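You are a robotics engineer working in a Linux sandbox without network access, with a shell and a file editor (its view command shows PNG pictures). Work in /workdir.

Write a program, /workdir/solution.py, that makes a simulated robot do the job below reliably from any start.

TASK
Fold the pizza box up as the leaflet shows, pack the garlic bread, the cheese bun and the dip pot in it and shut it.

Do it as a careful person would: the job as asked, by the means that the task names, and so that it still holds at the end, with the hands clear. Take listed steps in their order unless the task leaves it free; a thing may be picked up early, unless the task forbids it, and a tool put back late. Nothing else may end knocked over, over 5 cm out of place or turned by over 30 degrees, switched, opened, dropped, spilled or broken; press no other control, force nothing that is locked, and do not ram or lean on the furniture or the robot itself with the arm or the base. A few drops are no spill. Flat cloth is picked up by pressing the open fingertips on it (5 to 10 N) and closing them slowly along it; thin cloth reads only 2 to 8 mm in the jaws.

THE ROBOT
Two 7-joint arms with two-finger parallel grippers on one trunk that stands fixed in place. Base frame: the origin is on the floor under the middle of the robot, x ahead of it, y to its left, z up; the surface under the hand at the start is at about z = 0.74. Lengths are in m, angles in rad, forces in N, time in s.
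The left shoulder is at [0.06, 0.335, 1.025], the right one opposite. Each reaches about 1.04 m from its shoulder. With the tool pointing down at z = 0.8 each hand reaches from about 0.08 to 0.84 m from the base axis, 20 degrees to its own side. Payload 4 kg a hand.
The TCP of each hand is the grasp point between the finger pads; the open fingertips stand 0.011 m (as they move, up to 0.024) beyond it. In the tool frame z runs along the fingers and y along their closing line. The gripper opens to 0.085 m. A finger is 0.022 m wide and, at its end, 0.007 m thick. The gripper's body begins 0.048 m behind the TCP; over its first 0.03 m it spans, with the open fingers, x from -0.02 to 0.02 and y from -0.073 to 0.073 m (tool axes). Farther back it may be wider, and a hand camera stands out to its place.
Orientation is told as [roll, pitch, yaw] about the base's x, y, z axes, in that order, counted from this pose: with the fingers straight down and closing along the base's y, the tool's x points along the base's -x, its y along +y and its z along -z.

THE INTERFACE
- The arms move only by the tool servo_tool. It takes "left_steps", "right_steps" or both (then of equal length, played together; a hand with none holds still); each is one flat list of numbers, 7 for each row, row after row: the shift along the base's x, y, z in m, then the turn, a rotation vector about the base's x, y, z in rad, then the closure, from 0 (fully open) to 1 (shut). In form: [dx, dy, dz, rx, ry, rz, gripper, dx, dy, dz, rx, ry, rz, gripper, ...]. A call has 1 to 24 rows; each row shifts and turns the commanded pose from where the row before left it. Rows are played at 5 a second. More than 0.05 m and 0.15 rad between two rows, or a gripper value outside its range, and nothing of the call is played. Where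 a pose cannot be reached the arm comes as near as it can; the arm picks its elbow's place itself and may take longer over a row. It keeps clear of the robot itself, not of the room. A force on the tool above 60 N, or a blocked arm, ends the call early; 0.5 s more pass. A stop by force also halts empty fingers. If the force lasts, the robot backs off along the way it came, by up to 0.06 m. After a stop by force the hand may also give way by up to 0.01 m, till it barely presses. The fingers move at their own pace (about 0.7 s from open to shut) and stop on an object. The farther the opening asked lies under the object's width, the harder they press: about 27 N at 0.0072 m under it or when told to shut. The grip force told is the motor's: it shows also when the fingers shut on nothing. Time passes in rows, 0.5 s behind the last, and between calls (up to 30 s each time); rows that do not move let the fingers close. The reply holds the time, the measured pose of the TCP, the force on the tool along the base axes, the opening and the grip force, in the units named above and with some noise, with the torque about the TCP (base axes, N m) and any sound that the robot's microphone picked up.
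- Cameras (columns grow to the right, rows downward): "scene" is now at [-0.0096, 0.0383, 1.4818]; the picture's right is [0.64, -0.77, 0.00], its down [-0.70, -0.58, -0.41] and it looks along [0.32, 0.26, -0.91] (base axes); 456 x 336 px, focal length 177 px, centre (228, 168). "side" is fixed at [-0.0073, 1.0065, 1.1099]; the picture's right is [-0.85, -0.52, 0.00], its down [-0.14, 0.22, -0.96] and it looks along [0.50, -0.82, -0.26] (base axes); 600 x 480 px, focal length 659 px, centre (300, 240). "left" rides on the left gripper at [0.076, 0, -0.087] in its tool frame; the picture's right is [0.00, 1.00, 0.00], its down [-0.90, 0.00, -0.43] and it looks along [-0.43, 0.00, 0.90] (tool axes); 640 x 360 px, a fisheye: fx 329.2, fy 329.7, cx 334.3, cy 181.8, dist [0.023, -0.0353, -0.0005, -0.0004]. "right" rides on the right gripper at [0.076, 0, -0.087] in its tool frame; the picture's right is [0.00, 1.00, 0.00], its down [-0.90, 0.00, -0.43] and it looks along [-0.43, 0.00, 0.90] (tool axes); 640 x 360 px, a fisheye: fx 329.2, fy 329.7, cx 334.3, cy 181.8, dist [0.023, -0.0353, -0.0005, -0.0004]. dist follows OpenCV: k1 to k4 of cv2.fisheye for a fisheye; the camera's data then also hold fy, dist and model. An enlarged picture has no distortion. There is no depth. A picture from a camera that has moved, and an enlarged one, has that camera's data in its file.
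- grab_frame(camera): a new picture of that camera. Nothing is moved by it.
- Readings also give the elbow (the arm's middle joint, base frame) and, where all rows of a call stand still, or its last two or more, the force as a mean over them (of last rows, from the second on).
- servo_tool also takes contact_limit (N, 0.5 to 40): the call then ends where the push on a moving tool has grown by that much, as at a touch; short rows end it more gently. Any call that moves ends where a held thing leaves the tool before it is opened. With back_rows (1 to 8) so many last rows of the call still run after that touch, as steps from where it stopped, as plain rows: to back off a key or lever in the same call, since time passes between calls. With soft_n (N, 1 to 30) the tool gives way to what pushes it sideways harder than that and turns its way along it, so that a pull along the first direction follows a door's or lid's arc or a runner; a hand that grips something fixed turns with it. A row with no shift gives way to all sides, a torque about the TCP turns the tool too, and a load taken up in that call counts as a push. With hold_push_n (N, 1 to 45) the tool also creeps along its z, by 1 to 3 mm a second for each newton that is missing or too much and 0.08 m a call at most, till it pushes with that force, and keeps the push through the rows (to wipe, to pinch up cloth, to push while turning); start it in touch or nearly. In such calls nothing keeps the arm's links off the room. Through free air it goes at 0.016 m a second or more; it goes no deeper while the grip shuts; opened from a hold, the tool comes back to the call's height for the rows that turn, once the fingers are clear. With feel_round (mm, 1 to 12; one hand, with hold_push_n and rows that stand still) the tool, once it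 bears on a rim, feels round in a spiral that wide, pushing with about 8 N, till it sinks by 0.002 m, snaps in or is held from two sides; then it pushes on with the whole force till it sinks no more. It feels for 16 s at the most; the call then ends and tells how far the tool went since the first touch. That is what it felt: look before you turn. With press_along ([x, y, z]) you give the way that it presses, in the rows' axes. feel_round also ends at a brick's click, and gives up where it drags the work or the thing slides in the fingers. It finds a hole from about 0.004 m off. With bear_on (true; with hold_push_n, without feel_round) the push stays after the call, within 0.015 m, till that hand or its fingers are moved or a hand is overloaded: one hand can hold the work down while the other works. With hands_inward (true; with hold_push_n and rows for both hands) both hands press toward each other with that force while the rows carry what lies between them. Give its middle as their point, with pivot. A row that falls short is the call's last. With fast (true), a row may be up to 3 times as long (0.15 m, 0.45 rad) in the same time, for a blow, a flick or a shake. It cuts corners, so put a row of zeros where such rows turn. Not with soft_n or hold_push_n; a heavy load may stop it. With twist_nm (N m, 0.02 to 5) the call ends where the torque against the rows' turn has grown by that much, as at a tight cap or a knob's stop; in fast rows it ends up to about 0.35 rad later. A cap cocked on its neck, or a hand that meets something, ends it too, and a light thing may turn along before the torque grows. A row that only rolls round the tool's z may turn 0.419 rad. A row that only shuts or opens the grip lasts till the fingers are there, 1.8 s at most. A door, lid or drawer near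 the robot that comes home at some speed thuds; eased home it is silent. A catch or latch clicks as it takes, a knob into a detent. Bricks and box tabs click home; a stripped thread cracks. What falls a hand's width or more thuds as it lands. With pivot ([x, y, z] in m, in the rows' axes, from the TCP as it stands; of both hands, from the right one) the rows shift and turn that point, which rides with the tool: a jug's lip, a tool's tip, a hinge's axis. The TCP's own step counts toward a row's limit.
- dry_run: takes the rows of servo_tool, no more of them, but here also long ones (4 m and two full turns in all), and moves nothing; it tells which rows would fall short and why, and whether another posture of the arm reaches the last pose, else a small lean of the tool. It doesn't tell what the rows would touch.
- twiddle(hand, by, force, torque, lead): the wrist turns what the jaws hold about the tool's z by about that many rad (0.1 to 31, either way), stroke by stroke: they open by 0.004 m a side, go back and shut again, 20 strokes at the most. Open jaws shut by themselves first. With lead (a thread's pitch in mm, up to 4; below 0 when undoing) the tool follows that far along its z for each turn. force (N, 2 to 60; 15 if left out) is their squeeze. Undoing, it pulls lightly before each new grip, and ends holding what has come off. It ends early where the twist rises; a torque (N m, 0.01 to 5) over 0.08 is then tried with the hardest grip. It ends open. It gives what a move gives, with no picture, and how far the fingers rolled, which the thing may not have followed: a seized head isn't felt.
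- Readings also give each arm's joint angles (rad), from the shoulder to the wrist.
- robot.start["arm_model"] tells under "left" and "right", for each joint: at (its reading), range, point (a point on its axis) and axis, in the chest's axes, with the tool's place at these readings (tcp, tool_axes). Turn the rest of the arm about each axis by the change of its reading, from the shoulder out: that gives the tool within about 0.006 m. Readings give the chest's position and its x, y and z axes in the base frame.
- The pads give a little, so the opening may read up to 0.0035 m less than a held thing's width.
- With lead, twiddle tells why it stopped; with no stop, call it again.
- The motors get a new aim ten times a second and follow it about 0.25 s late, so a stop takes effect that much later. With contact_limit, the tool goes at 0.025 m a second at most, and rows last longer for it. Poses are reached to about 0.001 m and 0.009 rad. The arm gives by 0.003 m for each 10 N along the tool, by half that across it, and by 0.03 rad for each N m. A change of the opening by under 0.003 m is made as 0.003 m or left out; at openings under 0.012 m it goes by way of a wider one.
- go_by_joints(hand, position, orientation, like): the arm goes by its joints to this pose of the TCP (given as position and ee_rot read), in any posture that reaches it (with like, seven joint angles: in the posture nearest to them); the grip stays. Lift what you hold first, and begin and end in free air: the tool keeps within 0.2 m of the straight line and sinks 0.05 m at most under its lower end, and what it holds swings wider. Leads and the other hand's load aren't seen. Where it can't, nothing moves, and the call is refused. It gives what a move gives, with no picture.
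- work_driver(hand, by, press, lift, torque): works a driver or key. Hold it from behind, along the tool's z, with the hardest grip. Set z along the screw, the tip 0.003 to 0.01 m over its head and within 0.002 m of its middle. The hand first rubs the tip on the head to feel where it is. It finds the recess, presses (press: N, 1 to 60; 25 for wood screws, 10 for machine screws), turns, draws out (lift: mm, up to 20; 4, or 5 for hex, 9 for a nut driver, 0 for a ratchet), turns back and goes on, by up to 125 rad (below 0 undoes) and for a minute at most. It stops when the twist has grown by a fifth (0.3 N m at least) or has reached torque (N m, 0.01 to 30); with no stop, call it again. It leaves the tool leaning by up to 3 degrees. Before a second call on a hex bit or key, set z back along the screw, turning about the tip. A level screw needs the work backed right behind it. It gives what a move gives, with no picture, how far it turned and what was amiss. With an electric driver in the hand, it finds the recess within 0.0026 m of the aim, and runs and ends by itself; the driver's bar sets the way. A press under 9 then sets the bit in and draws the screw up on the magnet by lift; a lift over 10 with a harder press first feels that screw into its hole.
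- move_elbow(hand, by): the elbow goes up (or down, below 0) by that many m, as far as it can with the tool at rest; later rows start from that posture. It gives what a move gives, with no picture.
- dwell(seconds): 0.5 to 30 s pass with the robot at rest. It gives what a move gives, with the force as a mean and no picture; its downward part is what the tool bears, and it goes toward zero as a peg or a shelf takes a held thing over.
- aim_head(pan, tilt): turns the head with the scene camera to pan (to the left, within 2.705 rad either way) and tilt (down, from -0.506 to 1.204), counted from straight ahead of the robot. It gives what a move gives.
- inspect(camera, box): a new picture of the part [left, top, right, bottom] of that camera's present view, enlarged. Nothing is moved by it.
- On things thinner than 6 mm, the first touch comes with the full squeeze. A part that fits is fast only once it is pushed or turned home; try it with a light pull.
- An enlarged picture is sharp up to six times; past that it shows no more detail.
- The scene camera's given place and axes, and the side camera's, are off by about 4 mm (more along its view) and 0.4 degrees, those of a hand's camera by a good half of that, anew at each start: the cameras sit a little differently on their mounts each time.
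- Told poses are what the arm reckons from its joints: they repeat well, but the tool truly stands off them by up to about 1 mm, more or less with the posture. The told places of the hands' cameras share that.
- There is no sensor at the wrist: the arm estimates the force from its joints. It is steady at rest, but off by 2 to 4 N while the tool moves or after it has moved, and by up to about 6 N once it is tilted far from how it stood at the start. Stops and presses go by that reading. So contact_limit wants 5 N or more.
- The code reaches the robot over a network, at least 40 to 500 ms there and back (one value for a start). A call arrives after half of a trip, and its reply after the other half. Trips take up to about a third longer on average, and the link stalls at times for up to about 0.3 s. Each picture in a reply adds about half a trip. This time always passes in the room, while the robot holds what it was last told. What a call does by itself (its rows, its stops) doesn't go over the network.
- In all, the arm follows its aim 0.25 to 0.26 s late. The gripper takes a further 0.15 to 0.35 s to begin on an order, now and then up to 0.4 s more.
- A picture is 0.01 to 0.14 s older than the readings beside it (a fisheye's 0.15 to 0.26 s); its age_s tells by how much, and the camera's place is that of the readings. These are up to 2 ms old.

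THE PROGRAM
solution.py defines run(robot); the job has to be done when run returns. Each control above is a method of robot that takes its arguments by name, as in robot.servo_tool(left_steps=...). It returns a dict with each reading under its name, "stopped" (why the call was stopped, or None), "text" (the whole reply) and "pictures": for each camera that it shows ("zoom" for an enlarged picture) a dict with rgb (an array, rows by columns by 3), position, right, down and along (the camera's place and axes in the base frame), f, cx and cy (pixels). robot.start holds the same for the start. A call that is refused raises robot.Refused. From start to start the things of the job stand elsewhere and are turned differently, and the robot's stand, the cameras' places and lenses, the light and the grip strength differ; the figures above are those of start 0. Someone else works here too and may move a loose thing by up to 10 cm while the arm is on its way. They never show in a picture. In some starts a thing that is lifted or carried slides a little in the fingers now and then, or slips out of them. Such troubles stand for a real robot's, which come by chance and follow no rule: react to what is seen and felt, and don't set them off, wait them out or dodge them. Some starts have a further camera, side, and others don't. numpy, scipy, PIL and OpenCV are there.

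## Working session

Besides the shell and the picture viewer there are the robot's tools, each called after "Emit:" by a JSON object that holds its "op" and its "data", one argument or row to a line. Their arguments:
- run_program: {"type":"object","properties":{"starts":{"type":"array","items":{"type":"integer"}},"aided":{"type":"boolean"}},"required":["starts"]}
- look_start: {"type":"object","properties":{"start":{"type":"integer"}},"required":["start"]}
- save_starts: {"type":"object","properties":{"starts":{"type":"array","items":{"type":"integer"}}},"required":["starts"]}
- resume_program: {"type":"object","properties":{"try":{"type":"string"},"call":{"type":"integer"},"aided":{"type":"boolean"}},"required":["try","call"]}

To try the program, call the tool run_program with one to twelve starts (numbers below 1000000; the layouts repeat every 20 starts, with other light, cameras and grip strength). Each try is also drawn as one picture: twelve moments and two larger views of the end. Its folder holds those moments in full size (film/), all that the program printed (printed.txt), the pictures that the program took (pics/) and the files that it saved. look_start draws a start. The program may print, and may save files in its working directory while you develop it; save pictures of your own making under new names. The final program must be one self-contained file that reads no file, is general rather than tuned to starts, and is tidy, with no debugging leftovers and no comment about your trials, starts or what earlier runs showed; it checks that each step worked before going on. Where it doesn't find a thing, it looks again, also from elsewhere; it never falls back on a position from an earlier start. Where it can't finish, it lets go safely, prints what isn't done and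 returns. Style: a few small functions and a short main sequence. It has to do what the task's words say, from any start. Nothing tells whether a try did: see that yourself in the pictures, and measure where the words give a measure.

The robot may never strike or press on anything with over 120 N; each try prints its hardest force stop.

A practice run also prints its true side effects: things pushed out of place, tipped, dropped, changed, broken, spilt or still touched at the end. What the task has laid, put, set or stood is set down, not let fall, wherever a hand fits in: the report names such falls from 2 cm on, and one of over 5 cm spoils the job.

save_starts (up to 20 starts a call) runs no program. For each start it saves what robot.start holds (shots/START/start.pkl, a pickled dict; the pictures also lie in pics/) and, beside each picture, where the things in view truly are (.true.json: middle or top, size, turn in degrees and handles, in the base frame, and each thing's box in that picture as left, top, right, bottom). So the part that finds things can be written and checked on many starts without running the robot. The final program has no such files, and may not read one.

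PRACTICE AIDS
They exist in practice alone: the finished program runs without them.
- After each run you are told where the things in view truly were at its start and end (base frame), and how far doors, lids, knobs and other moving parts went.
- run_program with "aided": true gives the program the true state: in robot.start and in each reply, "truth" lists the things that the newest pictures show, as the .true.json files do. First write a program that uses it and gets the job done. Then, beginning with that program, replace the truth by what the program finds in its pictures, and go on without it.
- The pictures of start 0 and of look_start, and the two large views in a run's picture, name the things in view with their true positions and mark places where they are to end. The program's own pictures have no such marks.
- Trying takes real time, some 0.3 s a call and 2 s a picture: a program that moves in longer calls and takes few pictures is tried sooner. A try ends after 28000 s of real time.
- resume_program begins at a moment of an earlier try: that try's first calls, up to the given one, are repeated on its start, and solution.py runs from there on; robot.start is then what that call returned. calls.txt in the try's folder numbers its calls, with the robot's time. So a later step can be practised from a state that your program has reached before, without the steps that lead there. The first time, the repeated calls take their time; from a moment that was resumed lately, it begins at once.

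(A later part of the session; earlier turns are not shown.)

```bash
cd /workdir && wc -l src/*.py && cat src/1_arms.py
```

```text
  204 src/1_arms.py
  305 src/2_eyes.py
  254 src/3_fold.py
  147 src/4_food.py
  115 src/5_main.py
   14 src/6_run.py
 1039 total
"""Folds a pizza box from its flat blank, packs the bread, the bun and the dip in it and shuts it.

Lengths are in mm and angles in degrees. Motions are written in the box's frame: the origin lies under the
middle of its floor, y points to the lid, x away from the robot and z up from the table. That frame is
mirrored when the lid lies to the right, and the hands are named after their end of the box: front and lid.
"""
import re
from contextlib import contextmanager, suppress
from dataclasses import dataclass
from itertools import product

import cv2
import numpy as np
from scipy.ndimage import distance_transform_edt
from scipy.spatial.distance import cdist
from scipy.spatial.transform import Rotation

TABLE = 740.0
HEAD_TILT = 1.02                                                        # rad
TOOL_DOWN = np.diag([-1.0, 1.0, -1.0])
ARM_GIVE = np.array([[0.62, 0, 0.25], [0, 0.5, 0], [0.25, 0, 0.65]])    # mm per N, base axes
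OTHER = {'front': 'lid', 'lid': 'front'}
INWARD = {'front': -90, 'lid': 90}                                      # yaw that turns a hand's camera to the other hand


class Trouble(Exception):
    """A step did not work."""


class Mishap(Trouble):
    """A motion was cut short, but may be tried again."""


# ---------------------------------------------------------------- poses and arms

def unit(angle):
    return np.array([np.cos(np.radians(angle)), np.sin(np.radians(angle))])


def turn(vector):
    return Rotation.from_rotvec(np.radians(vector)).as_matrix()


def wrap(angle, period=360):
    return (angle + period / 2) % period - period / 2


def at(x, y, z, yaw, lean=(0, 0), opening=0):
    """A hand's pose: the point between its fingertips, its yaw, the lean of its top toward x and y, its opening."""
    return np.array([x, y, z, yaw, *lean, opening], float)


def axes_of(pose):
    return turn([-pose[5], pose[4], 0]) @ turn([0, 0, pose[3]]) @ TOOL_DOWN


def pad_at(x, y, z, toward, yaw, lean, opening):
    """The pose in which the pad that lies `toward` has the inner edge of its tip at x, y, z."""
    pose = at(x, y, z, yaw, lean, opening)
    closing = axes_of(pose)[:, 1]
    pose[:3] -= closing * np.sign(closing[:2] @ toward) * opening / 2
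    return pose


def above(pose, z=100):
    return np.r_[pose[:2], max(z, pose[2]), pose[3:]]


def finger_reach(opening):
    """How far the fingertips stand beyond the TCP."""
    return np.sqrt(57.15 ** 2 - (opening / 2 - 5.27) ** 2) - 32.8


class Frame:
    """The box's frame at x, y of the base, with the lid to the left at heading 0."""

    def __init__(self, x, y, heading):
        self.place = np.array([x, y, wrap(heading)], float)
        self.mirror = 1 if unit(heading)[0] > 0 else -1
        self.origin = np.array([x, y, TABLE])
        self.axes = turn([0, 0, heading]) @ np.diag([self.mirror, 1, 1])

    def to_base(self, points):
        return self.origin + np.asarray(points, float) @ self.axes.T

    def from_base(self, points):
        return (np.asarray(points, float) - self.origin) @ self.axes

    def side(self, hand):
        return 'left' if (hand == 'lid') == (self.mirror > 0) else 'right'


class Arms:
    """Moves both hands along poses of the box's frame."""

    def __init__(self, robot):
        self.robot, self.reading, self.frame = robot, robot.start, Frame(450, 0, 0)
        self.aim = {side: self.measured(side) for side in ('left', 'right')}
        self.opening = {side: min(85, 1000 * self.reading[side + '_opening']) for side in self.aim}
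        self.clicks = 0

    def measured(self, side):
        axes = Rotation.from_euler('xyz', self.reading[side + '_ee_rot']).as_matrix() @ TOOL_DOWN
        return 1000 * np.array(self.reading[side + '_position']), axes

    def read(self, hand, name):
        return self.reading[f'{self.frame.side(hand)}_{name}']

    def pose(self, hand):
        """The pose last asked for; its yaw counts the turns of the wrist."""
        side = self.frame.side(hand)
        tcp, axes = self.aim[side]
        tip = self.frame.from_base(tcp + axes[:, 2] * finger_reach(self.opening[side]))
        axes = self.frame.axes.T @ axes @ np.diag([1, self.frame.mirror, 1])
        lean = np.degrees(-axes[:2, 2] / np.sinc(np.arccos(min(1, -axes[2, 2])) / np.pi))
        upright = turn([lean[1], -lean[0], 0]) @ axes @ TOOL_DOWN
        wrist = np.sign(INWARD[hand]) * (137 - np.degrees(self.read(hand, 'joint angles')[6]))
        yaw = wrist + wrap(np.degrees(np.arctan2(upright[1, 0], upright[0, 0])) - wrist)
        return at(*tip, yaw, lean, self.opening[side])

    def push(self, *force):
        """What to add to a pose in touch so that the hand pushes with this force."""
        return np.r_[self.frame.axes.T @ ARM_GIVE @ self.frame.axes @ force, 0, 0, 0, 0]

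    def row(self, hand, pose):
        side = self.frame.side(hand)
        axes = self.frame.axes @ axes_of(pose) @ np.diag([1, self.frame.mirror, 1])
        tcp = self.frame.to_base(pose[:3]) - axes[:, 2] * finger_reach(pose[6])
        last_tcp, last_axes = self.aim[side]
        shift = np.round((tcp - last_tcp) / 1000, 4)        # the robot takes four decimals
        spin = np.round(Rotation.from_matrix(axes @ last_axes.T).as_rotvec(), 4)
        self.aim[side] = last_tcp + 1000 * shift, Rotation.from_rotvec(spin).as_matrix() @ last_axes
        self.opening[side] = pose[6]
        return np.r_[shift, spin, np.clip(1 - pose[6] / 85, 0, 1)].tolist()

    def move(self, paths, step=35, swing=8, rest=0, carrying=False):
        """Takes each hand through its pose or list of poses, `step` mm and `swing` degrees a row at most."""
        last = {hand: self.pose(hand) for hand in OTHER}
        paths = {hand: np.atleast_2d(path) for hand, path in paths.items()}
        todo = []
        for i in range(max(map(len, paths.values()))):
            goal = {**last, **{hand: path[min(i, len(path) - 1)] for hand, path in paths.items()}}
            ways = [goal[hand] - last[hand] for hand in paths]
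            rows = int(max(max(np.linalg.norm(w[:3]) / step, np.linalg.norm(w[3:6]) / swing) for w in ways) + 0.999)
            todo += [{hand: last[hand] + (goal[hand] - last[hand]) * t for hand in goal}
                     for t in np.linspace(0, 1, max(rows, 1) + 1)[1:]]
            last = goal
        todo += [last] * rest
        moving = list(paths)
        while todo:
            played = self.play(todo[:24], moving, carrying)
            if played < len(todo[:24]):
                moving = list(OTHER)
            todo = todo[played:]

    def play(self, poses, hands, carrying):
        """Plays one call and tells how many of its rows are done."""
        steps = {self.frame.side(hand) + '_steps': sum((self.row(hand, p[hand]) for p in poses), []) for hand in hands}
        self.note(self.robot.servo_tool(**steps))
        text, stopped = self.reading['text'], self.reading['stopped']
        if not stopped and 'out of reach' not in text:
            return len(poses)
        self.aim = {side: self.measured(side) for side in self.aim}
        if 'held thing left' not in text:
            raise Mishap(f'an arm was stopped ({stopped or "out of reach"})')
        if carrying:
            raise Mishap('the food slipped from the fingers')
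        return int(re.search(r'in row (\d+)', text)[1]) - 1

    def note(self, reading):
        self.reading = reading
        self.clicks += ' '.join(re.findall(r'heard: .*', reading['text'])).count('click')

    def wait(self, seconds):
        self.note(self.robot.dwell(seconds=seconds))

    def settle(self, hand):
        """Waits till the fingers have come to rest."""
        openings = []
        while len(openings) < 3 or (np.ptp(openings[-3:]) > 0.0006 and len(openings) < 12):
            self.wait(1)
            openings.append(self.read(hand, 'opening'))

    def shoulder(self, hand):
        return np.array([60, {'left': 335, 'right': -335}[self.frame.side(hand)]])

    def reaches(self, hand, places, spare=0):
        return abs(np.linalg.norm(places - self.shoulder(hand), axis=-1) - 472) < 222 - spare

    def retire(self, hands=('front', 'lid')):
        """Lifts the hands straight up and takes them out of the head camera's way."""
        self.move({hand: above(self.pose(hand)) for hand in hands}, step=20)
        self.move({hand: at(0, {'front': -300, 'lid': 440}[hand], 160, INWARD[hand]) for hand in hands})

    def let_go(self, hands=('front', 'lid')):
        self.move({hand: np.r_[self.pose(hand)[:6], min(85, self.pose(hand)[6] + 16)] for hand in hands}, rest=5)
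        self.retire(hands)

    def stand_back(self, hands=('front', 'lid')):
        """Takes raised hands out to the table's ends."""
        spots = {hand: self.frame.from_base([450, {'left': 470, 'right': -470}[self.frame.side(hand)], TABLE + 240]) for hand in hands}
        self.move({hand: at(*spot, INWARD[hand], opening=85) for hand, spot in spots.items()})
```

```bash
cd /workdir && cat src/2_eyes.py
```

```text
# ---------------------------------------------------------------- the things

@dataclass
class Food:
    length: float
    width: float
    height: float
    seen_at: float          # the height of the outline that its colour shows
    grip_height: float      # of the fingertips over its foot
    grip: float             # the opening that holds it without a dent
    packed: tuple


FOODS = {'bread': Food(118, 42, 22, 21, 8, 39, (0, 48)),
         'bun': Food(54, 54, 26, 13, 8, 49, (-36, -25)),
         'dip': Food(50, 50, 27, 27, 11, 45.5, (36, -25))}

# log(red / green) and log(green / blue), less those of the table
TINTS = {'table': (0, 0), 'grey': (0.14, 0.14), 'card': (0.36, 0.43), 'bread': (0.33, 0.8), 'bun': (0.62, 0.72), 'dip': (-0.25, 0.55)}


def blank_panels():
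    """name: (parent, a point of its crease, the way from the crease to the free edge, its outline when flat)."""
    def whole(*half):
        return np.array([*half, *[(-x, y) for x, y in reversed(half)]])

    panels = {
        'floor': (None, (0, 0), (0, 1), whole((81.4, -86.6), (81.4, 86.7))),
        'front': ('floor', (0, -86.6), (0, -1), whole((83, -86.6), (83, -134.5))),
        'top': ('front', (0, -134.5), (0, -1), whole((79, -134.5), (79, -141.4))),
        'inner': ('top', (0, -141.4), (0, -1), whole((79, -141.4), (76, -187), (62, -187), (60, -190), (30, -190), (28, -187))),
        'back': ('floor', (0, 86.7), (0, 1), whole((82, 86.7), (82, 134.6))),
        'lid': ('back', (0, 134.6), (0, 1), whole((78, 134.6), (78, 297.8))),
        'flap': ('lid', (0, 297.8), (0, 1), whole((72.5, 297.8), (60.5, 337)))}
    side = [(81.4, -83.3), (129.5, -83.3), (129.5, 83.3), (81.4, 83.3)]
    wing = [(77, 140), (91, 146), (101, 156), (109, 168), (116, 184), (116, 275), (77, 290)]
    for name, s in (('near', -1), ('far', 1)):
        panels[name + ' side'] = 'floor', (s * 81.4, 0), (s, 0), np.multiply(side, (s, 1))
        panels[name + ' wing'] = 'lid', (s * 77, 0), (s, 0), np.multiply(wing, (s, 1))
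        for end, e, tip in (('front', -1, 142), ('back', 1, 137.5)):
            ear = [(84.5, 83.3), (84.5, tip), (117, tip), (128, tip - 19), (128, 83.3)]
            panels[f'{name} {end} ear'] = name + ' side', (0, e * 83.3), (0, e), np.multiply(ear, (s, e))
    return panels


PANELS = blank_panels()
PLACE = ['x', 'y', 'heading']


def frame_of(box):
    return Frame(*(box[key] for key in PLACE))


def folded(box):
    """The corners of each panel's two faces, for a box given by its place and the angles of its creases."""
    frame, placed = frame_of(box), {None: (np.eye(3), np.array([0, 0, 1.5]))}
    for name, (parent, crease, out, outline) in PANELS.items():
        axes, shift = placed[parent]
        bend = cv2.Rodrigues(np.radians(box[name]) * np.array([out[1], -out[0], 0.0]))[0]
        axes, shift = placed[name] = axes @ bend, shift + axes @ ((*crease, 0) - bend[:, :2] @ crease)
        middle = outline @ axes[:, :2].T + shift
        yield frame.to_base([middle - 1.5 * axes[:, 2], middle + 1.5 * axes[:, 2]])


def footprint(name, place, heading):
    """Points along a food's middle; it reaches 30 mm from them at most."""
    return np.array([place + far * unit(heading) for far in ((-38, 0, 38) if name == 'bread' else (0,))])


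# ---------------------------------------------------------------- seeing

def colour_mask(layers, name):
    nearest = np.linalg.norm(layers[..., None, :2] - np.float32(list(TINTS.values())), axis=3).argmin(2)
    return (nearest == list(TINTS).index(name)) & (layers[..., 2] > -1.6)


def opened(mask, width):
    return cv2.morphologyEx(np.uint8(mask), cv2.MORPH_OPEN, np.ones((width, width), np.uint8)) > 0


class Picture:
    """A picture as three layers, all counted from the table's: two tints and the brightness."""

    def __init__(self, data):
        self.data, self.eye = data, 1000 * np.array(data['position'])
        light = np.log(data['rgb'].astype(np.float32) + 4)
        tint, brightness = -np.diff(light), light.mean(2)
        warmth = np.where(brightness > 3.8, cv2.blur(tint.sum(2), (9, 9)), np.inf)
        table = warmth <= np.sort(warmth, None)[warmth.size // 8]
        self.layers = np.dstack([tint - np.median(tint[table], 0), brightness - np.median(brightness[table])])

    def project(self, points):
        data = self.data
        x, y, z = ((points - self.eye) @ data[axis] for axis in ('right', 'down', 'along'))
        scale = 1 / np.maximum(z, 1e-6)
        if data.get('dist') is not None:
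            angle = np.arctan2(np.hypot(x, y), z)
            scale = angle * np.polyval([*data['dist'][::-1], 1], angle ** 2) / (np.hypot(x, y) + 1e-6)
        return np.array([data['f'] * x * scale + data['cx'], data.get('fy', data['f']) * y * scale + data['cy']])


class TopView:
    """Pictures from one place, laid on the level plane `z` over the table; `size` is that of a pixel."""

    def __init__(self, pictures, middle=(550, 0), reach=(500, 700), size=5, z=0, heading=0):
        self.eye, self.size, self.level = pictures[0].eye, size, TABLE + z
        self.axes = np.array([unit(heading), unit(heading + 90)])
        self.corner = middle - reach @ self.axes
        self.grid = self.corner + size * np.dstack(np.meshgrid(*(np.arange(2 * r / size) for r in reach))) @ self.axes
        self.layers = np.full((*self.grid.shape[:2], 3), np.nan, np.float32)
        for picture in pictures:
            u, v = np.float32(picture.project(np.insert(self.grid, 2, self.level, axis=2))) - 0.5
            laid = cv2.remap(picture.layers, u, v, cv2.INTER_LINEAR, borderValue=[np.nan] * 3)
            self.layers = np.where(np.isnan(self.layers), laid, self.layers)
        self.layers[np.isnan(self.layers[..., 2])] = 0, 0, -2

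    def on_plane(self, points):
        rays = points - self.eye
        return self.eye[:2] + rays[..., :2] * (self.level - self.eye[2]) / rays[..., 2:]

    def pixels(self, places):
        """In sixteenths of a pixel, as OpenCV draws."""
        return np.round((places - self.corner) @ self.axes.T * 16 / self.size).astype(np.int32)

    def match(self, colour, outlines, turns, least):
        """The place and the turn at which a shape covers a colour best, or None if that is less than `least`."""
        mask, found = np.float32(colour_mask(self.layers, colour)), []
        half = int((np.linalg.norm(np.vstack(outlines), axis=1).max() + 12) / self.size + 1)
        for angle in turns:
            shape = np.zeros((2 * half + 1,) * 2, np.uint8)
            for outline in outlines:
                corners = self.pixels(self.corner + outline @ [unit(angle), unit(angle + 90)])
                cv2.fillPoly(shape, [corners + 16 * half], 1, shift=4)
            around = (distance_transform_edt(1 - shape) * self.size < 10) - np.float32(shape)
            kernel = np.float32(shape / shape.sum() - 0.5 * around / around.sum())
            scores = cv2.GaussianBlur(cv2.filter2D(mask, -1, kernel, borderType=cv2.BORDER_CONSTANT), (0, 0), 2 / self.size)
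            found.append((scores.max(), self.grid.reshape(-1, 2)[scores.argmax()], angle))
        score, place, angle = max(found, key=lambda f: f[0])
        return (place, angle) if score > least else None


def food_in(picture, name, middle=(450, 0), reach=(350, 620), size=3):
    """A food's place and heading, or None."""
    view = TopView([picture], middle, reach, size, FOODS[name].seen_at)
    if name == 'bread':
        return view.match(name, [np.array([(56, 19), (56, -19), (-56, -19), (-56, 19)])], range(0, 180, 3), 0.35)
    return view.match(name, [unit(np.arange(0, 360, 15)).T * {'bun': 26, 'dip': 19}[name]], [0], 0.35)


def box_in(picture, box):
    """The box's rough place, wherever it lies, or None."""
    view = TopView([picture])
    outlines = [view.on_plane(panel[0]) - (box['x'], box['y']) for panel in folded(box)]
    flat = not any(box[name] for name in PANELS)
    found = view.match('card', outlines, range(-180, 180, 4) if flat else range(-48, 49, 4), 0.6)
    return found and dict(zip(PLACE, (*found[0], box['heading'] + found[1])))


class BoxFit:
    """Fits the box to the outline of the card and to its cut edges, which show as dark dashes."""

    def __init__(self, pictures, box, middle, reach):
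        self.view = TopView(pictures, frame_of(box).to_base([*middle, 0])[:2], reach, 1, 0, box['heading'] + 6)
        light = self.view.layers[..., 2]
        dark = cv2.morphologyEx(light, cv2.MORPH_BLACKHAT, np.ones((7, 7), np.uint8))
        self.dashes = cv2.GaussianBlur(np.clip((dark - 0.15) / 0.35, 0, 1), (0, 0), 1)
        self.card = np.clip(self.view.layers[..., :2].sum(2) / sum(TINTS['card']) * 2 - 1, -1, 1) * (light > -1)
        self.ray = frame_of(box).to_base([*middle, 0]) - self.view.eye
        self.ray /= np.linalg.norm(self.ray)

    def drawn(self, box):
        faces, edges = np.zeros((2, *self.card.shape), np.uint8)
        for panel in folded(box):
            panel = self.view.pixels(self.view.on_plane(panel + box['depth'] * self.ray))
            for face in panel:
                cv2.fillPoly(faces, [face], 1, shift=4)
            cv2.polylines(edges, [(panel[0] + panel[1]) // 2], False, 1, shift=4)
        return faces, edges

    def score(self, box):
        faces, edges = self.drawn(box)
        return cv2.mean(self.card, faces)[0] * cv2.countNonZero(faces) + 5 * cv2.mean(self.dashes, edges)[0] * cv2.countNonZero(edges)

    def scan(self, box, creases):
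        for name in creases:
            box = max(({**box, name: angle} for angle in range(-48 if 'ear' in name else 0, 130, 4)), key=self.score)
        return box

    def refine(self, box, keys, steps=(4, 2, 1, 0.5, 0.25)):
        score = self.score(box)
        for step in steps:
            before = None
            while score != before:
                before = score
                for key, sign in product(keys, (1, -1)):
                    trial = {**box, key: box[key] + sign * step * {'x': 1, 'y': 1, 'heading': 0.3}.get(key, 2)}
                    if (trial_score := self.score(trial)) > score + 3:
                        box, score = trial, trial_score
        return box

    def misfit(self, box):
        """The area in mm2 where the picture gainsays the box, slivers aside."""
        faces = self.drawn(box)[0]
        return opened(np.where(faces, self.card < -0.3, (self.card > 0.3) & (distance_transform_edt(1 - faces) < 15)), 4).sum()


class Eyes:
    """Keeps track of the foods and of the box: its place as the head sees it and the angles of its creases."""

    def __init__(self, arms):
        self.arms, self.robot = arms, arms.robot
        self.box = dict.fromkeys([*PLACE, 'depth', *PANELS], 0)
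        self.bias = np.zeros(3)     # how far the head sees the box off its true place

    def take(self, camera):
        return Picture(self.robot.grab_frame(camera=camera)['pictures'][camera])

    def close_up(self, point, reach=190):
        half = self.overview.data['f'] * reach / ((point - self.overview.eye) @ self.overview.data['along']) * np.array([1, 0.74])
        middle = np.clip(self.overview.project(point), half, self.overview.layers.shape[1::-1] - half)
        box = np.r_[middle - half, middle + half].round().astype(int).tolist()
        return Picture(self.robot.inspect(camera='scene', box=box)['pictures']['zoom'])

    def search(self, what, find):
        """Tries `find` on the head's view; failing that, with the hands drawn back and the head turned."""
        for pan in (None, 0, 0.5, -0.5):
            if pan is None:
                picture = self.overview
            else:
                self.arms.stand_back()
                self.robot.aim_head(pan=pan, tilt=HEAD_TILT)
                picture = self.take('scene')
                self.robot.aim_head(pan=0, tilt=HEAD_TILT)
            if found := find(picture):
                return found
        raise Trouble(f'cannot see the {what}')

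    def survey(self):
        """Finds the blank, the table's usable points and the bench: the place between edge and leaflet to fold at."""
        self.robot.aim_head(pan=0, tilt=HEAD_TILT)
        self.overview = self.take('scene')
        self.box.update(self.search('box', lambda picture: box_in(picture, self.box)))
        view = TopView([self.overview])
        (ahead, across), layers = np.moveaxis(view.grid, 2, 0), cv2.GaussianBlur(view.layers, (0, 0), 1)
        bare = opened((np.linalg.norm(layers[..., :2], axis=2) < 0.05) & (layers[..., 2] > -0.45), 7)
        edge = np.percentile(ahead[bare], 0.5)
        white = opened(colour_mask(view.layers, 'grey') & (layers[..., 2] > 0.15), 3)
        leaflet = ahead[white & (ahead > edge + 300) & (abs(across) < 380)].min(initial=1000)
        table = cv2.fillConvexPoly(np.zeros(bare.shape, np.uint8), cv2.convexHull(cv2.findNonZero(np.uint8(bare))), 1)
        self.table = view.grid[(distance_transform_edt(table) * view.size > 55) & (ahead < leaflet - 40)]
        mirror = frame_of(self.box).mirror
        self.bench = Frame(min(max(450, edge + 165), leaflet - 200), -80 * mirror, 90 - 90 * mirror)

    def find_foods(self, names=FOODS):
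        self.overview = self.take('scene')
        found = {name: self.search(name, lambda picture: food_in(picture, name)) for name in names}
        return {name: (place - self.bias[:2], heading) for name, (place, heading) in found.items()}

    def food_under(self, hand, name):
        middle = self.arms.frame.to_base(self.arms.pose(hand)[:3])[:2]
        return food_in(self.take(self.arms.frame.side(hand)), name, middle, (160, 160), 1)

    def food_held(self, hand, name):
        """Where a food shows in the hand's own picture."""
        mask = colour_mask(self.take(self.arms.frame.side(hand)).layers, name)
        return opened(~opened(~opened(mask, 3), 19), 19)

    def true_frame(self):
        return Frame(*(frame_of(self.box).place - self.bias))

    def head_fit(self):
        pictures = [self.close_up(frame_of(self.box).to_base([10, y, 20])) for y in (-40, 200)]
        return BoxFit(pictures, self.box, (0, 70), (260, 320))

    def locate(self, *moved):
        """Measures the box anew after these creases were bent, and makes it the arms' frame."""
        for look in range(3):
            if look:
                self.overview = self.take('scene')
                self.box.update(self.search('box', lambda picture: box_in(picture, self.box)))
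            fit = self.head_fit()
            box = fit.refine(fit.scan(self.box, moved), PLACE, (4, 2))
            box = fit.scan(box, moved if look == 0 else [name for name in PANELS if box[name] or name in moved])
            self.box = fit.refine(box, PLACE + [name for name in PANELS if box[name]])
            if fit.misfit(self.box) < 1500:
                self.arms.frame = self.true_frame()
                return self.box
        raise Trouble('the box does not look as it should')

    def calibrate(self):
        """Measures the flat blank with each hand's camera from two sides, so that its errors cancel, to learn the head's."""
        spots, seen = {'front': (0, -60), 'lid': (0, 240)}, {'front': [], 'lid': []}
        for swing in (-90, 90):
            self.arms.move({hand: at(*spots[hand], 200, INWARD[hand] + swing, opening=85) for hand in spots}, rest=2)
            for hand, spot in spots.items():
                fit = BoxFit([self.take(self.arms.frame.side(hand))], self.box, spot, (200, 200))
                box = fit.refine({**self.box, 'depth': 0}, PLACE + ['depth'], (8, 4, 2, 1, 0.5, 0.25))
                seen[hand].append(frame_of(box).to_base([*spot, 0])[:2])
        self.arms.retire()
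        self.box = self.head_fit().refine(self.box, PLACE + ['depth'])
        front, lid = np.mean(seen['front'], 0), np.mean(seen['lid'], 0)
        heading = np.degrees(np.arctan2(*(lid - front)[::-1])) - 90
        middle = (front + lid) / 2 - 90 * unit(heading + 90)
        self.bias = wrap(frame_of(self.box).place - (*middle, heading))
        self.arms.frame = self.true_frame()
```

```bash
cd /workdir && cat src/3_fold.py
```

```text
# ---------------------------------------------------------------- folding

def holder(hand, x, y, z=7):
    """Shut fingers that lean away from the other hand; at z = 7 they touch card that lies flat."""
    return at(x, y, z, INWARD[hand], (0, 25 * np.sign(INWARD[hand])))


@contextmanager
def held_down(arms, hand, start, spot, force=20):
    """Brings `hand` to `start` while the other one pins the box at `spot`; afterwards both leave."""
    other = OTHER[hand]
    pin = holder(other, *spot)
    arms.move({hand: [above(start), above(start, 8)], other: [above(pin), above(pin, 14)]})
    arms.move({hand: start, other: pin + arms.push(0, 0, -force)}, step=4)
    yield pin + arms.push(0, 0, -force)
    arms.move({hand: above(arms.pose(hand))}, step=15)
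    arms.move({other: above(pin, 15)}, step=10)
    arms.retire()


@dataclass
class Flap:
    """A flap that turns about a level crease, and how the hands get at it."""
    name: str
    hand: str
    hinge: tuple        # the point of the crease where it is lifted
    out: tuple          # from the crease to the free edge
    length: float
    yaw: float
    pin: tuple          # where the other hand holds the box, in line with the push
    dodge: float = 0    # shift along y that keeps the hands apart once the flap is up

    def pad(self, far, z, lean=4.5, opening=76, y=0):
        """The outer pad of the open hand, `far` out from the crease."""
        out = np.array(self.out)
        return pad_at(*(self.hinge + out * far + (0, y)), z, out, self.yaw, out * lean, opening)

    def push(self, arms, inward, down=0):
        return arms.push(*(-inward * np.array(self.out)), -down)


def drag_up(arms, flap, pin, force):
    """Presses a pad against the flap's edge and lifts the edge by friction, which starts the crease."""
    def edge(angle, press, slip=0):
        return flap.pad(*(flap.length * unit(angle) - (0, slip))) + flap.push(arms, press, angle == 0)

    def braced(press):
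        return pin + flap.push(arms, -press)

    hand, other = flap.hand, OTHER[flap.hand]
    arms.move({hand: [edge(0, 0), edge(0, force)], other: [pin, braced(0.8 * force)]}, step=5)
    arc = [edge(a, force - 0.2 * max(0, a - 16), 0.05 * a) for a in range(4, 41, 4)]
    arms.move({hand: arc, other: braced(0.7 * force)}, rest=6)
    arms.move({hand: [edge(30, 8), edge(22, 0), edge(18, -8), flap.pad(flap.length + 6, 2)],
               other: [braced(7), braced(3), pin]}, step=6)


def lift_flap(arms, flap):
    """Lifts a flap off the table and bends it past upright; it springs back about half way."""
    def edge(angle, press):
        opening = np.interp(angle, [20, 65], [76, 40])
        return flap.pad(*(flap.length * unit(angle) - (0, 11)), opening=opening) + flap.push(arms, press)

    def face(angle, press):
        (cos, sin), r = unit(angle), 0.72 * flap.length
        y = np.interp(angle, [65, 110], [0, flap.dodge])
        pad = flap.pad(r * cos + 1.5 * sin, 1.5 + r * sin - 1.5 * cos, 4, 30, y)
        return pad + flap.push(arms, press * sin, -press * cos)

    hand, other = flap.hand, OTHER[flap.hand]
    with held_down(arms, hand, flap.pad(flap.length + 6, -1), flap.pin, 32) as pin:
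        drag_up(arms, flap, pin, 20)
        arc = ((17, 11), (25, 12), (35, 11), (45, 9), (55, 7), (65, 5))
        arms.move({hand: [flap.pad(flap.length, 2)] + [edge(*a) for a in arc],
                   other: [pin] + [pin + flap.push(arms, -0.7 * press) for _, press in arc]}, step=6)
        arms.move({hand: [face(a, 4) for a in (75, 90, 105, 120)]}, step=8)
        arms.move({hand: [face(a, 0) for a in (105, 90, 70, 50)], other: pin}, step=15)


def overbend(arms, flap, start, force, final):
    """Bends a lifted flap over with the shut fingers, so that it springs back to about 0.58 of `final`."""
    out, r = np.array(flap.out), 0.75 * flap.length
    away = np.sign(INWARD[flap.hand])

    def fingers(angle, press=0):
        cos, sin = unit(angle)
        far = (flap.length if angle < 90 else r) * cos + 1.5 * sin + 7
        place = flap.hinge + out * far + (0, 1.25 * flap.dodge)
        return at(*place, 1.5 + r * sin - 1.5 * cos, flap.yaw) + flap.push(arms, press * sin, -press * cos)

    with held_down(arms, flap.hand, fingers(start), np.array(flap.pin) * (0.7, 1) - (0, 75 * away)):
        arms.move({flap.hand: [fingers(a, 3) for a in np.arange(start + 15, final, 15)] + [fingers(final, force)]}, step=8)
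        arms.wait(5)
        arms.move({flap.hand: [fingers(a) for a in np.arange(final - 15, 55, -15)]}, step=15)


def swing_ear(arms, hand, side, final):
    """Swings an ear of an upright side wall round into the box, far enough that it springs back square."""
    end = np.sign(INWARD[hand])

    def fingers(angle):
        cos, sin = unit(angle)
        along, normal = np.array([-side * sin, end * cos]), np.array([side * cos, end * sin])
        place = (side * 81.4, end * 83.3) + 40 * along + normal * (1.5 + np.abs(normal) @ (8, 11))
        return at(*place, 14, INWARD[hand])

    with held_down(arms, hand, fingers(-62), (-30 * side, -35) if hand == 'lid' else (0, 55)):
        arms.move({hand: [fingers(a) for a in [*np.arange(-45, final, 15), final]]}, step=12)
        arms.wait(4)
        arms.move({hand: [fingers(a) for a in [*np.arange(final - 20, 65, -20), 65]]}, step=15)


def raise_front(arms):
    """Lifts the far end of the front wall's three panels, then wedges under it and bends the wall upright."""
    end = Flap('top', 'front', (0, -135.5), (0, -1), 51.5, 0, (0, 62))
    wall = Flap('front', 'front', (0, -86.6), (0, -1), 100.4, 0, (0, 62))

    def under(angle, r, lean, opening=76):
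        return wall.pad(*(r * unit(angle) + (0, 1.5)), lean, opening)

    with held_down(arms, 'front', end.pad(end.length + 6, -1), end.pin, 32) as pin:
        drag_up(arms, end, pin, 16)
        arms.move({'front': under(1, 104, 25)})
        up = [(1, 94, 25), (15, 88, 28), (30, 86, 30), (45, 84, 25), (60, 82, 20),
              (75, 80, 20, 45), (90, 80, 20, 30), (103, 80, 20, 30)]
        arms.move({'front': [under(*u) for u in up], 'lid': pin + wall.push(arms, -3)}, step=6)
        arms.wait(3)
        arms.move({'front': [under(a, r, 20, 30) for a, r in ((80, 80), (60, 85), (45, 100), (45, 150))]}, step=10)


def roll_front(arms):
    """Rolls the wall top and the inner wall over the ears, and rocks the pinch till the tabs are past the floor."""
    def inner_pad(y, z, lean, opening=45):
        return pad_at(0, y, z, (0, 1), 0, (0, -lean), opening)

    def folding(angle):
        cos, sin = unit(angle)
        y, z, lean = -80.5 + 30 * sin + 1.5 * cos, 50 - 30 * cos + 1.5 * sin, 0.42 * angle
        return inner_pad(y, z, lean, (y + 89) / unit(lean)[0]) + arms.push(0, 0, -8 * sin)

    def pinch(lean, opening):
        return pad_at(0, -89, 15, (0, -1), 0, (0, -lean), opening)

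    with held_down(arms, 'front', inner_pad(-170, 60, 25), (0, 62), 22):
        over = ((-140, 66, 25), (-115, 78, 25), (-92, 84, 28), (-75, 84, 30), (-62, 76, 35), (-54, 65, 38))
        arms.move({'front': [inner_pad(*o) for o in over]}, step=8)
        for angle in (95, 85, 75, 60, 45, 30):
            arms.move({'front': folding(angle)}, step=5, swing=3, rest=2)
        for rock in [(14, 20), (18, 14), (10, 12), (16, 10), (5, 8)] + [(14, 6), (0, 5)] * 5:
            arms.move({'front': pinch(*rock)}, step=5, swing=3, rest=2)
            if arms.read('front', 'opening') < 0.0115:
                break
        arms.move({'front': pinch(0, 5)}, swing=3)
        arms.move({'front': [at(0, -83.3, 20, 0, opening=w) for w in (12, 12, 18, 18, 24)]}, rest=3)


def press_front(arms, x):
    """Presses the wall top, which clicks the tabs into their slots."""
    top = at(x, -83.3, 52, -90)
    arms.move({'front': [above(top), above(top, 62)]})
    arms.move({'front': top + arms.push(0, 0, -25)}, step=3, rest=3)
    arms.move({'front': above(top, 62)}, step=5)
    arms.retire(['front'])


def on_lid(back, lid, r, inside=0):
    """y and z of the point `r` along the lid from its crease, at these angles of the back wall and the lid."""
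    return np.array([86.7, 1.5]) + 47.9 * unit(back) + r * unit(back + lid) + inside * unit(back + lid + 90)


def behind_lid(back):
    """Shut fingers behind the lid's far edge."""
    return at(0, *(on_lid(back, 0, 163, -1.5) + (11, -20)), 90, (0, 15))


def raise_back(arms, flap_angle):
    """Lifts the lid by its flap, then pushes it from behind till the back wall has stood upright."""
    def on_flap(angle, opening, far=16):
        place = on_lid(angle, 0, 163.2) + far * unit(angle + flap_angle)
        return at(0, *place, 0, (0, 90 - flap_angle - 1.1 * angle), opening)

    pin = holder('front', 0, -40)
    arms.move({'lid': [on_flap(0, 30, 120), on_flap(0, 30)], 'front': [above(pin), above(pin, 15)]}, step=25)
    arms.move({'lid': on_flap(0, 0), 'front': pin + arms.push(0, 0, -22)}, step=5, rest=5)
    arms.move({'lid': [on_flap(a, 0) for a in (15, 30, 42)]}, step=12)
    arms.wait(3)
    arms.move({'lid': [on_flap(30, 0), on_flap(20, 0), on_flap(20, 30)]}, step=12, rest=4)
    clear = behind_lid(10) + at(0, 50, 0, 0)
    arms.move({'lid': [on_flap(20, 30, 80), above(clear, 200), clear]}, step=20)
    arms.move({'lid': [behind_lid(a) for a in range(10, 101, 10)]}, step=15)
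    arms.wait(5)
    arms.move({'lid': [behind_lid(a) for a in range(90, 19, -10)] + [clear], 'front': [pin + arms.push(0, 0, -22)] * 8 + [above(pin, 15)]}, step=15)
    arms.retire()


def shut_lid(arms):
    """Swings the lid over, tucks its flap behind the front wall and lowers it home."""
    def on_wall(z):
        return at(0, -85, z, -270, (0, -33))

    def fingertip(lid, r, lean, opening):
        return pad_at(0, *on_lid(90, lid, r, -8.5), (0, -1), 0, (0, lean), opening)

    def astride(lid):
        """One finger on the lid and one behind the back wall, which takes the push on the flap."""
        back, top = np.array([88.2, 36]), on_lid(90, lid, 60, -1.5)
        y, z = back - top
        return at(0, *(back + top) / 2, 0, (0, np.degrees(np.arctan2(-z, y))), np.hypot(y, z))

    def tucking(lid, flap):
        tip = on_lid(90, lid, 163.2) + 39 * unit(90 + lid + flap) + 1.5 * unit(lid + flap)
        return at(0, *(tip - (11, 10)), -270)

    clear = behind_lid(10) + at(0, 50, 0, 0)
    arms.move({'front': [above(on_wall(130)) - at(0, 80, 0, 0), on_wall(130), on_wall(62)], 'lid': [above(clear, 160), clear]})
    arms.move({'front': on_wall(53) + arms.push(0, 0, -18)}, step=5)
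    arms.move({'lid': [behind_lid(a) for a in range(10, 91, 10)]}, step=15)
    arms.move({'lid': [at(0, *on_lid(90, 15, 135, -11), 45, (0, 25)), fingertip(25, 120, 35, 0), fingertip(35, 100, 45, 40)]}, step=10)
    arms.move({'lid': [astride(a) for a in (44, 54, 64)]}, step=6)
    arms.move({'front': [on_wall(58), at(0, -135, 75, -270, (0, -20)), tucking(62, 42)]}, step=10)
    tuck = ((62, 60), (62, 75), (62, 90), (65, 100), (69, 103), (72, 103))
    arms.move({'lid': [astride(lid + 3) for lid, _ in tuck], 'front': [tucking(*t) for t in tuck]}, step=4)
    enter = ((78, -84), (81, -85), (85, -90))
    arms.move({'lid': [astride(lid) for lid, _ in enter], 'front': [at(0, y, 54, -270, (0, -5)) for _, y in enter]}, step=3)
    arms.move({'front': [at(0, -110, 75, -270, (0, -5)), at(0, -110, 110, -270), at(0, -60, 110, -270), at(0, -60, 75, -270)]}, step=15)
    arms.move({'lid': astride(90), 'front': at(0, -60, 50.5, -270)}, step=3, rest=5)
    arms.move({'lid': above(astride(90), 120) + at(0, 30, 0, 0), 'front': at(0, -60, 120, -270)}, step=10)
    arms.retire()


def slide_path(start, goal):
    """Toward the robot and square first, then sideways."""
    way = goal.place - start.place
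    way[2] = wrap(way[2])
    return [Frame(*(start.place + way * part)) for part in [(t, 0, t) for t in (0, 0.25, 0.5, 0.75, 1)] + [(1, 0.5, 1), (1, 1, 1)]]


def slide_box(arms, goal):
    """Drags the blank under both hands to where `goal` lies."""
    start, spots = arms.frame, {'front': (0, -40), 'lid': (0, 216)}
    pins = {hand: holder(hand, *spot, 1) for hand, spot in spots.items()}
    arms.move({hand: [above(pin, 120), above(pin, 14)] for hand, pin in pins.items()})
    arms.move(pins, step=4)
    paths = {hand: [] for hand in spots}
    for frame in slide_path(start, goal):
        spin = wrap(frame.place[2] - start.place[2]) * start.mirror
        for hand, pin in pins.items():
            lean = turn([0, 0, spin])[:2, :2] @ pin[4:6]
            paths[hand].append(at(*start.from_base(frame.to_base(pin[:3])), pin[3] + spin, lean))
    arms.move(paths, step=10)
    arms.frame = goal
    arms.retire()
```

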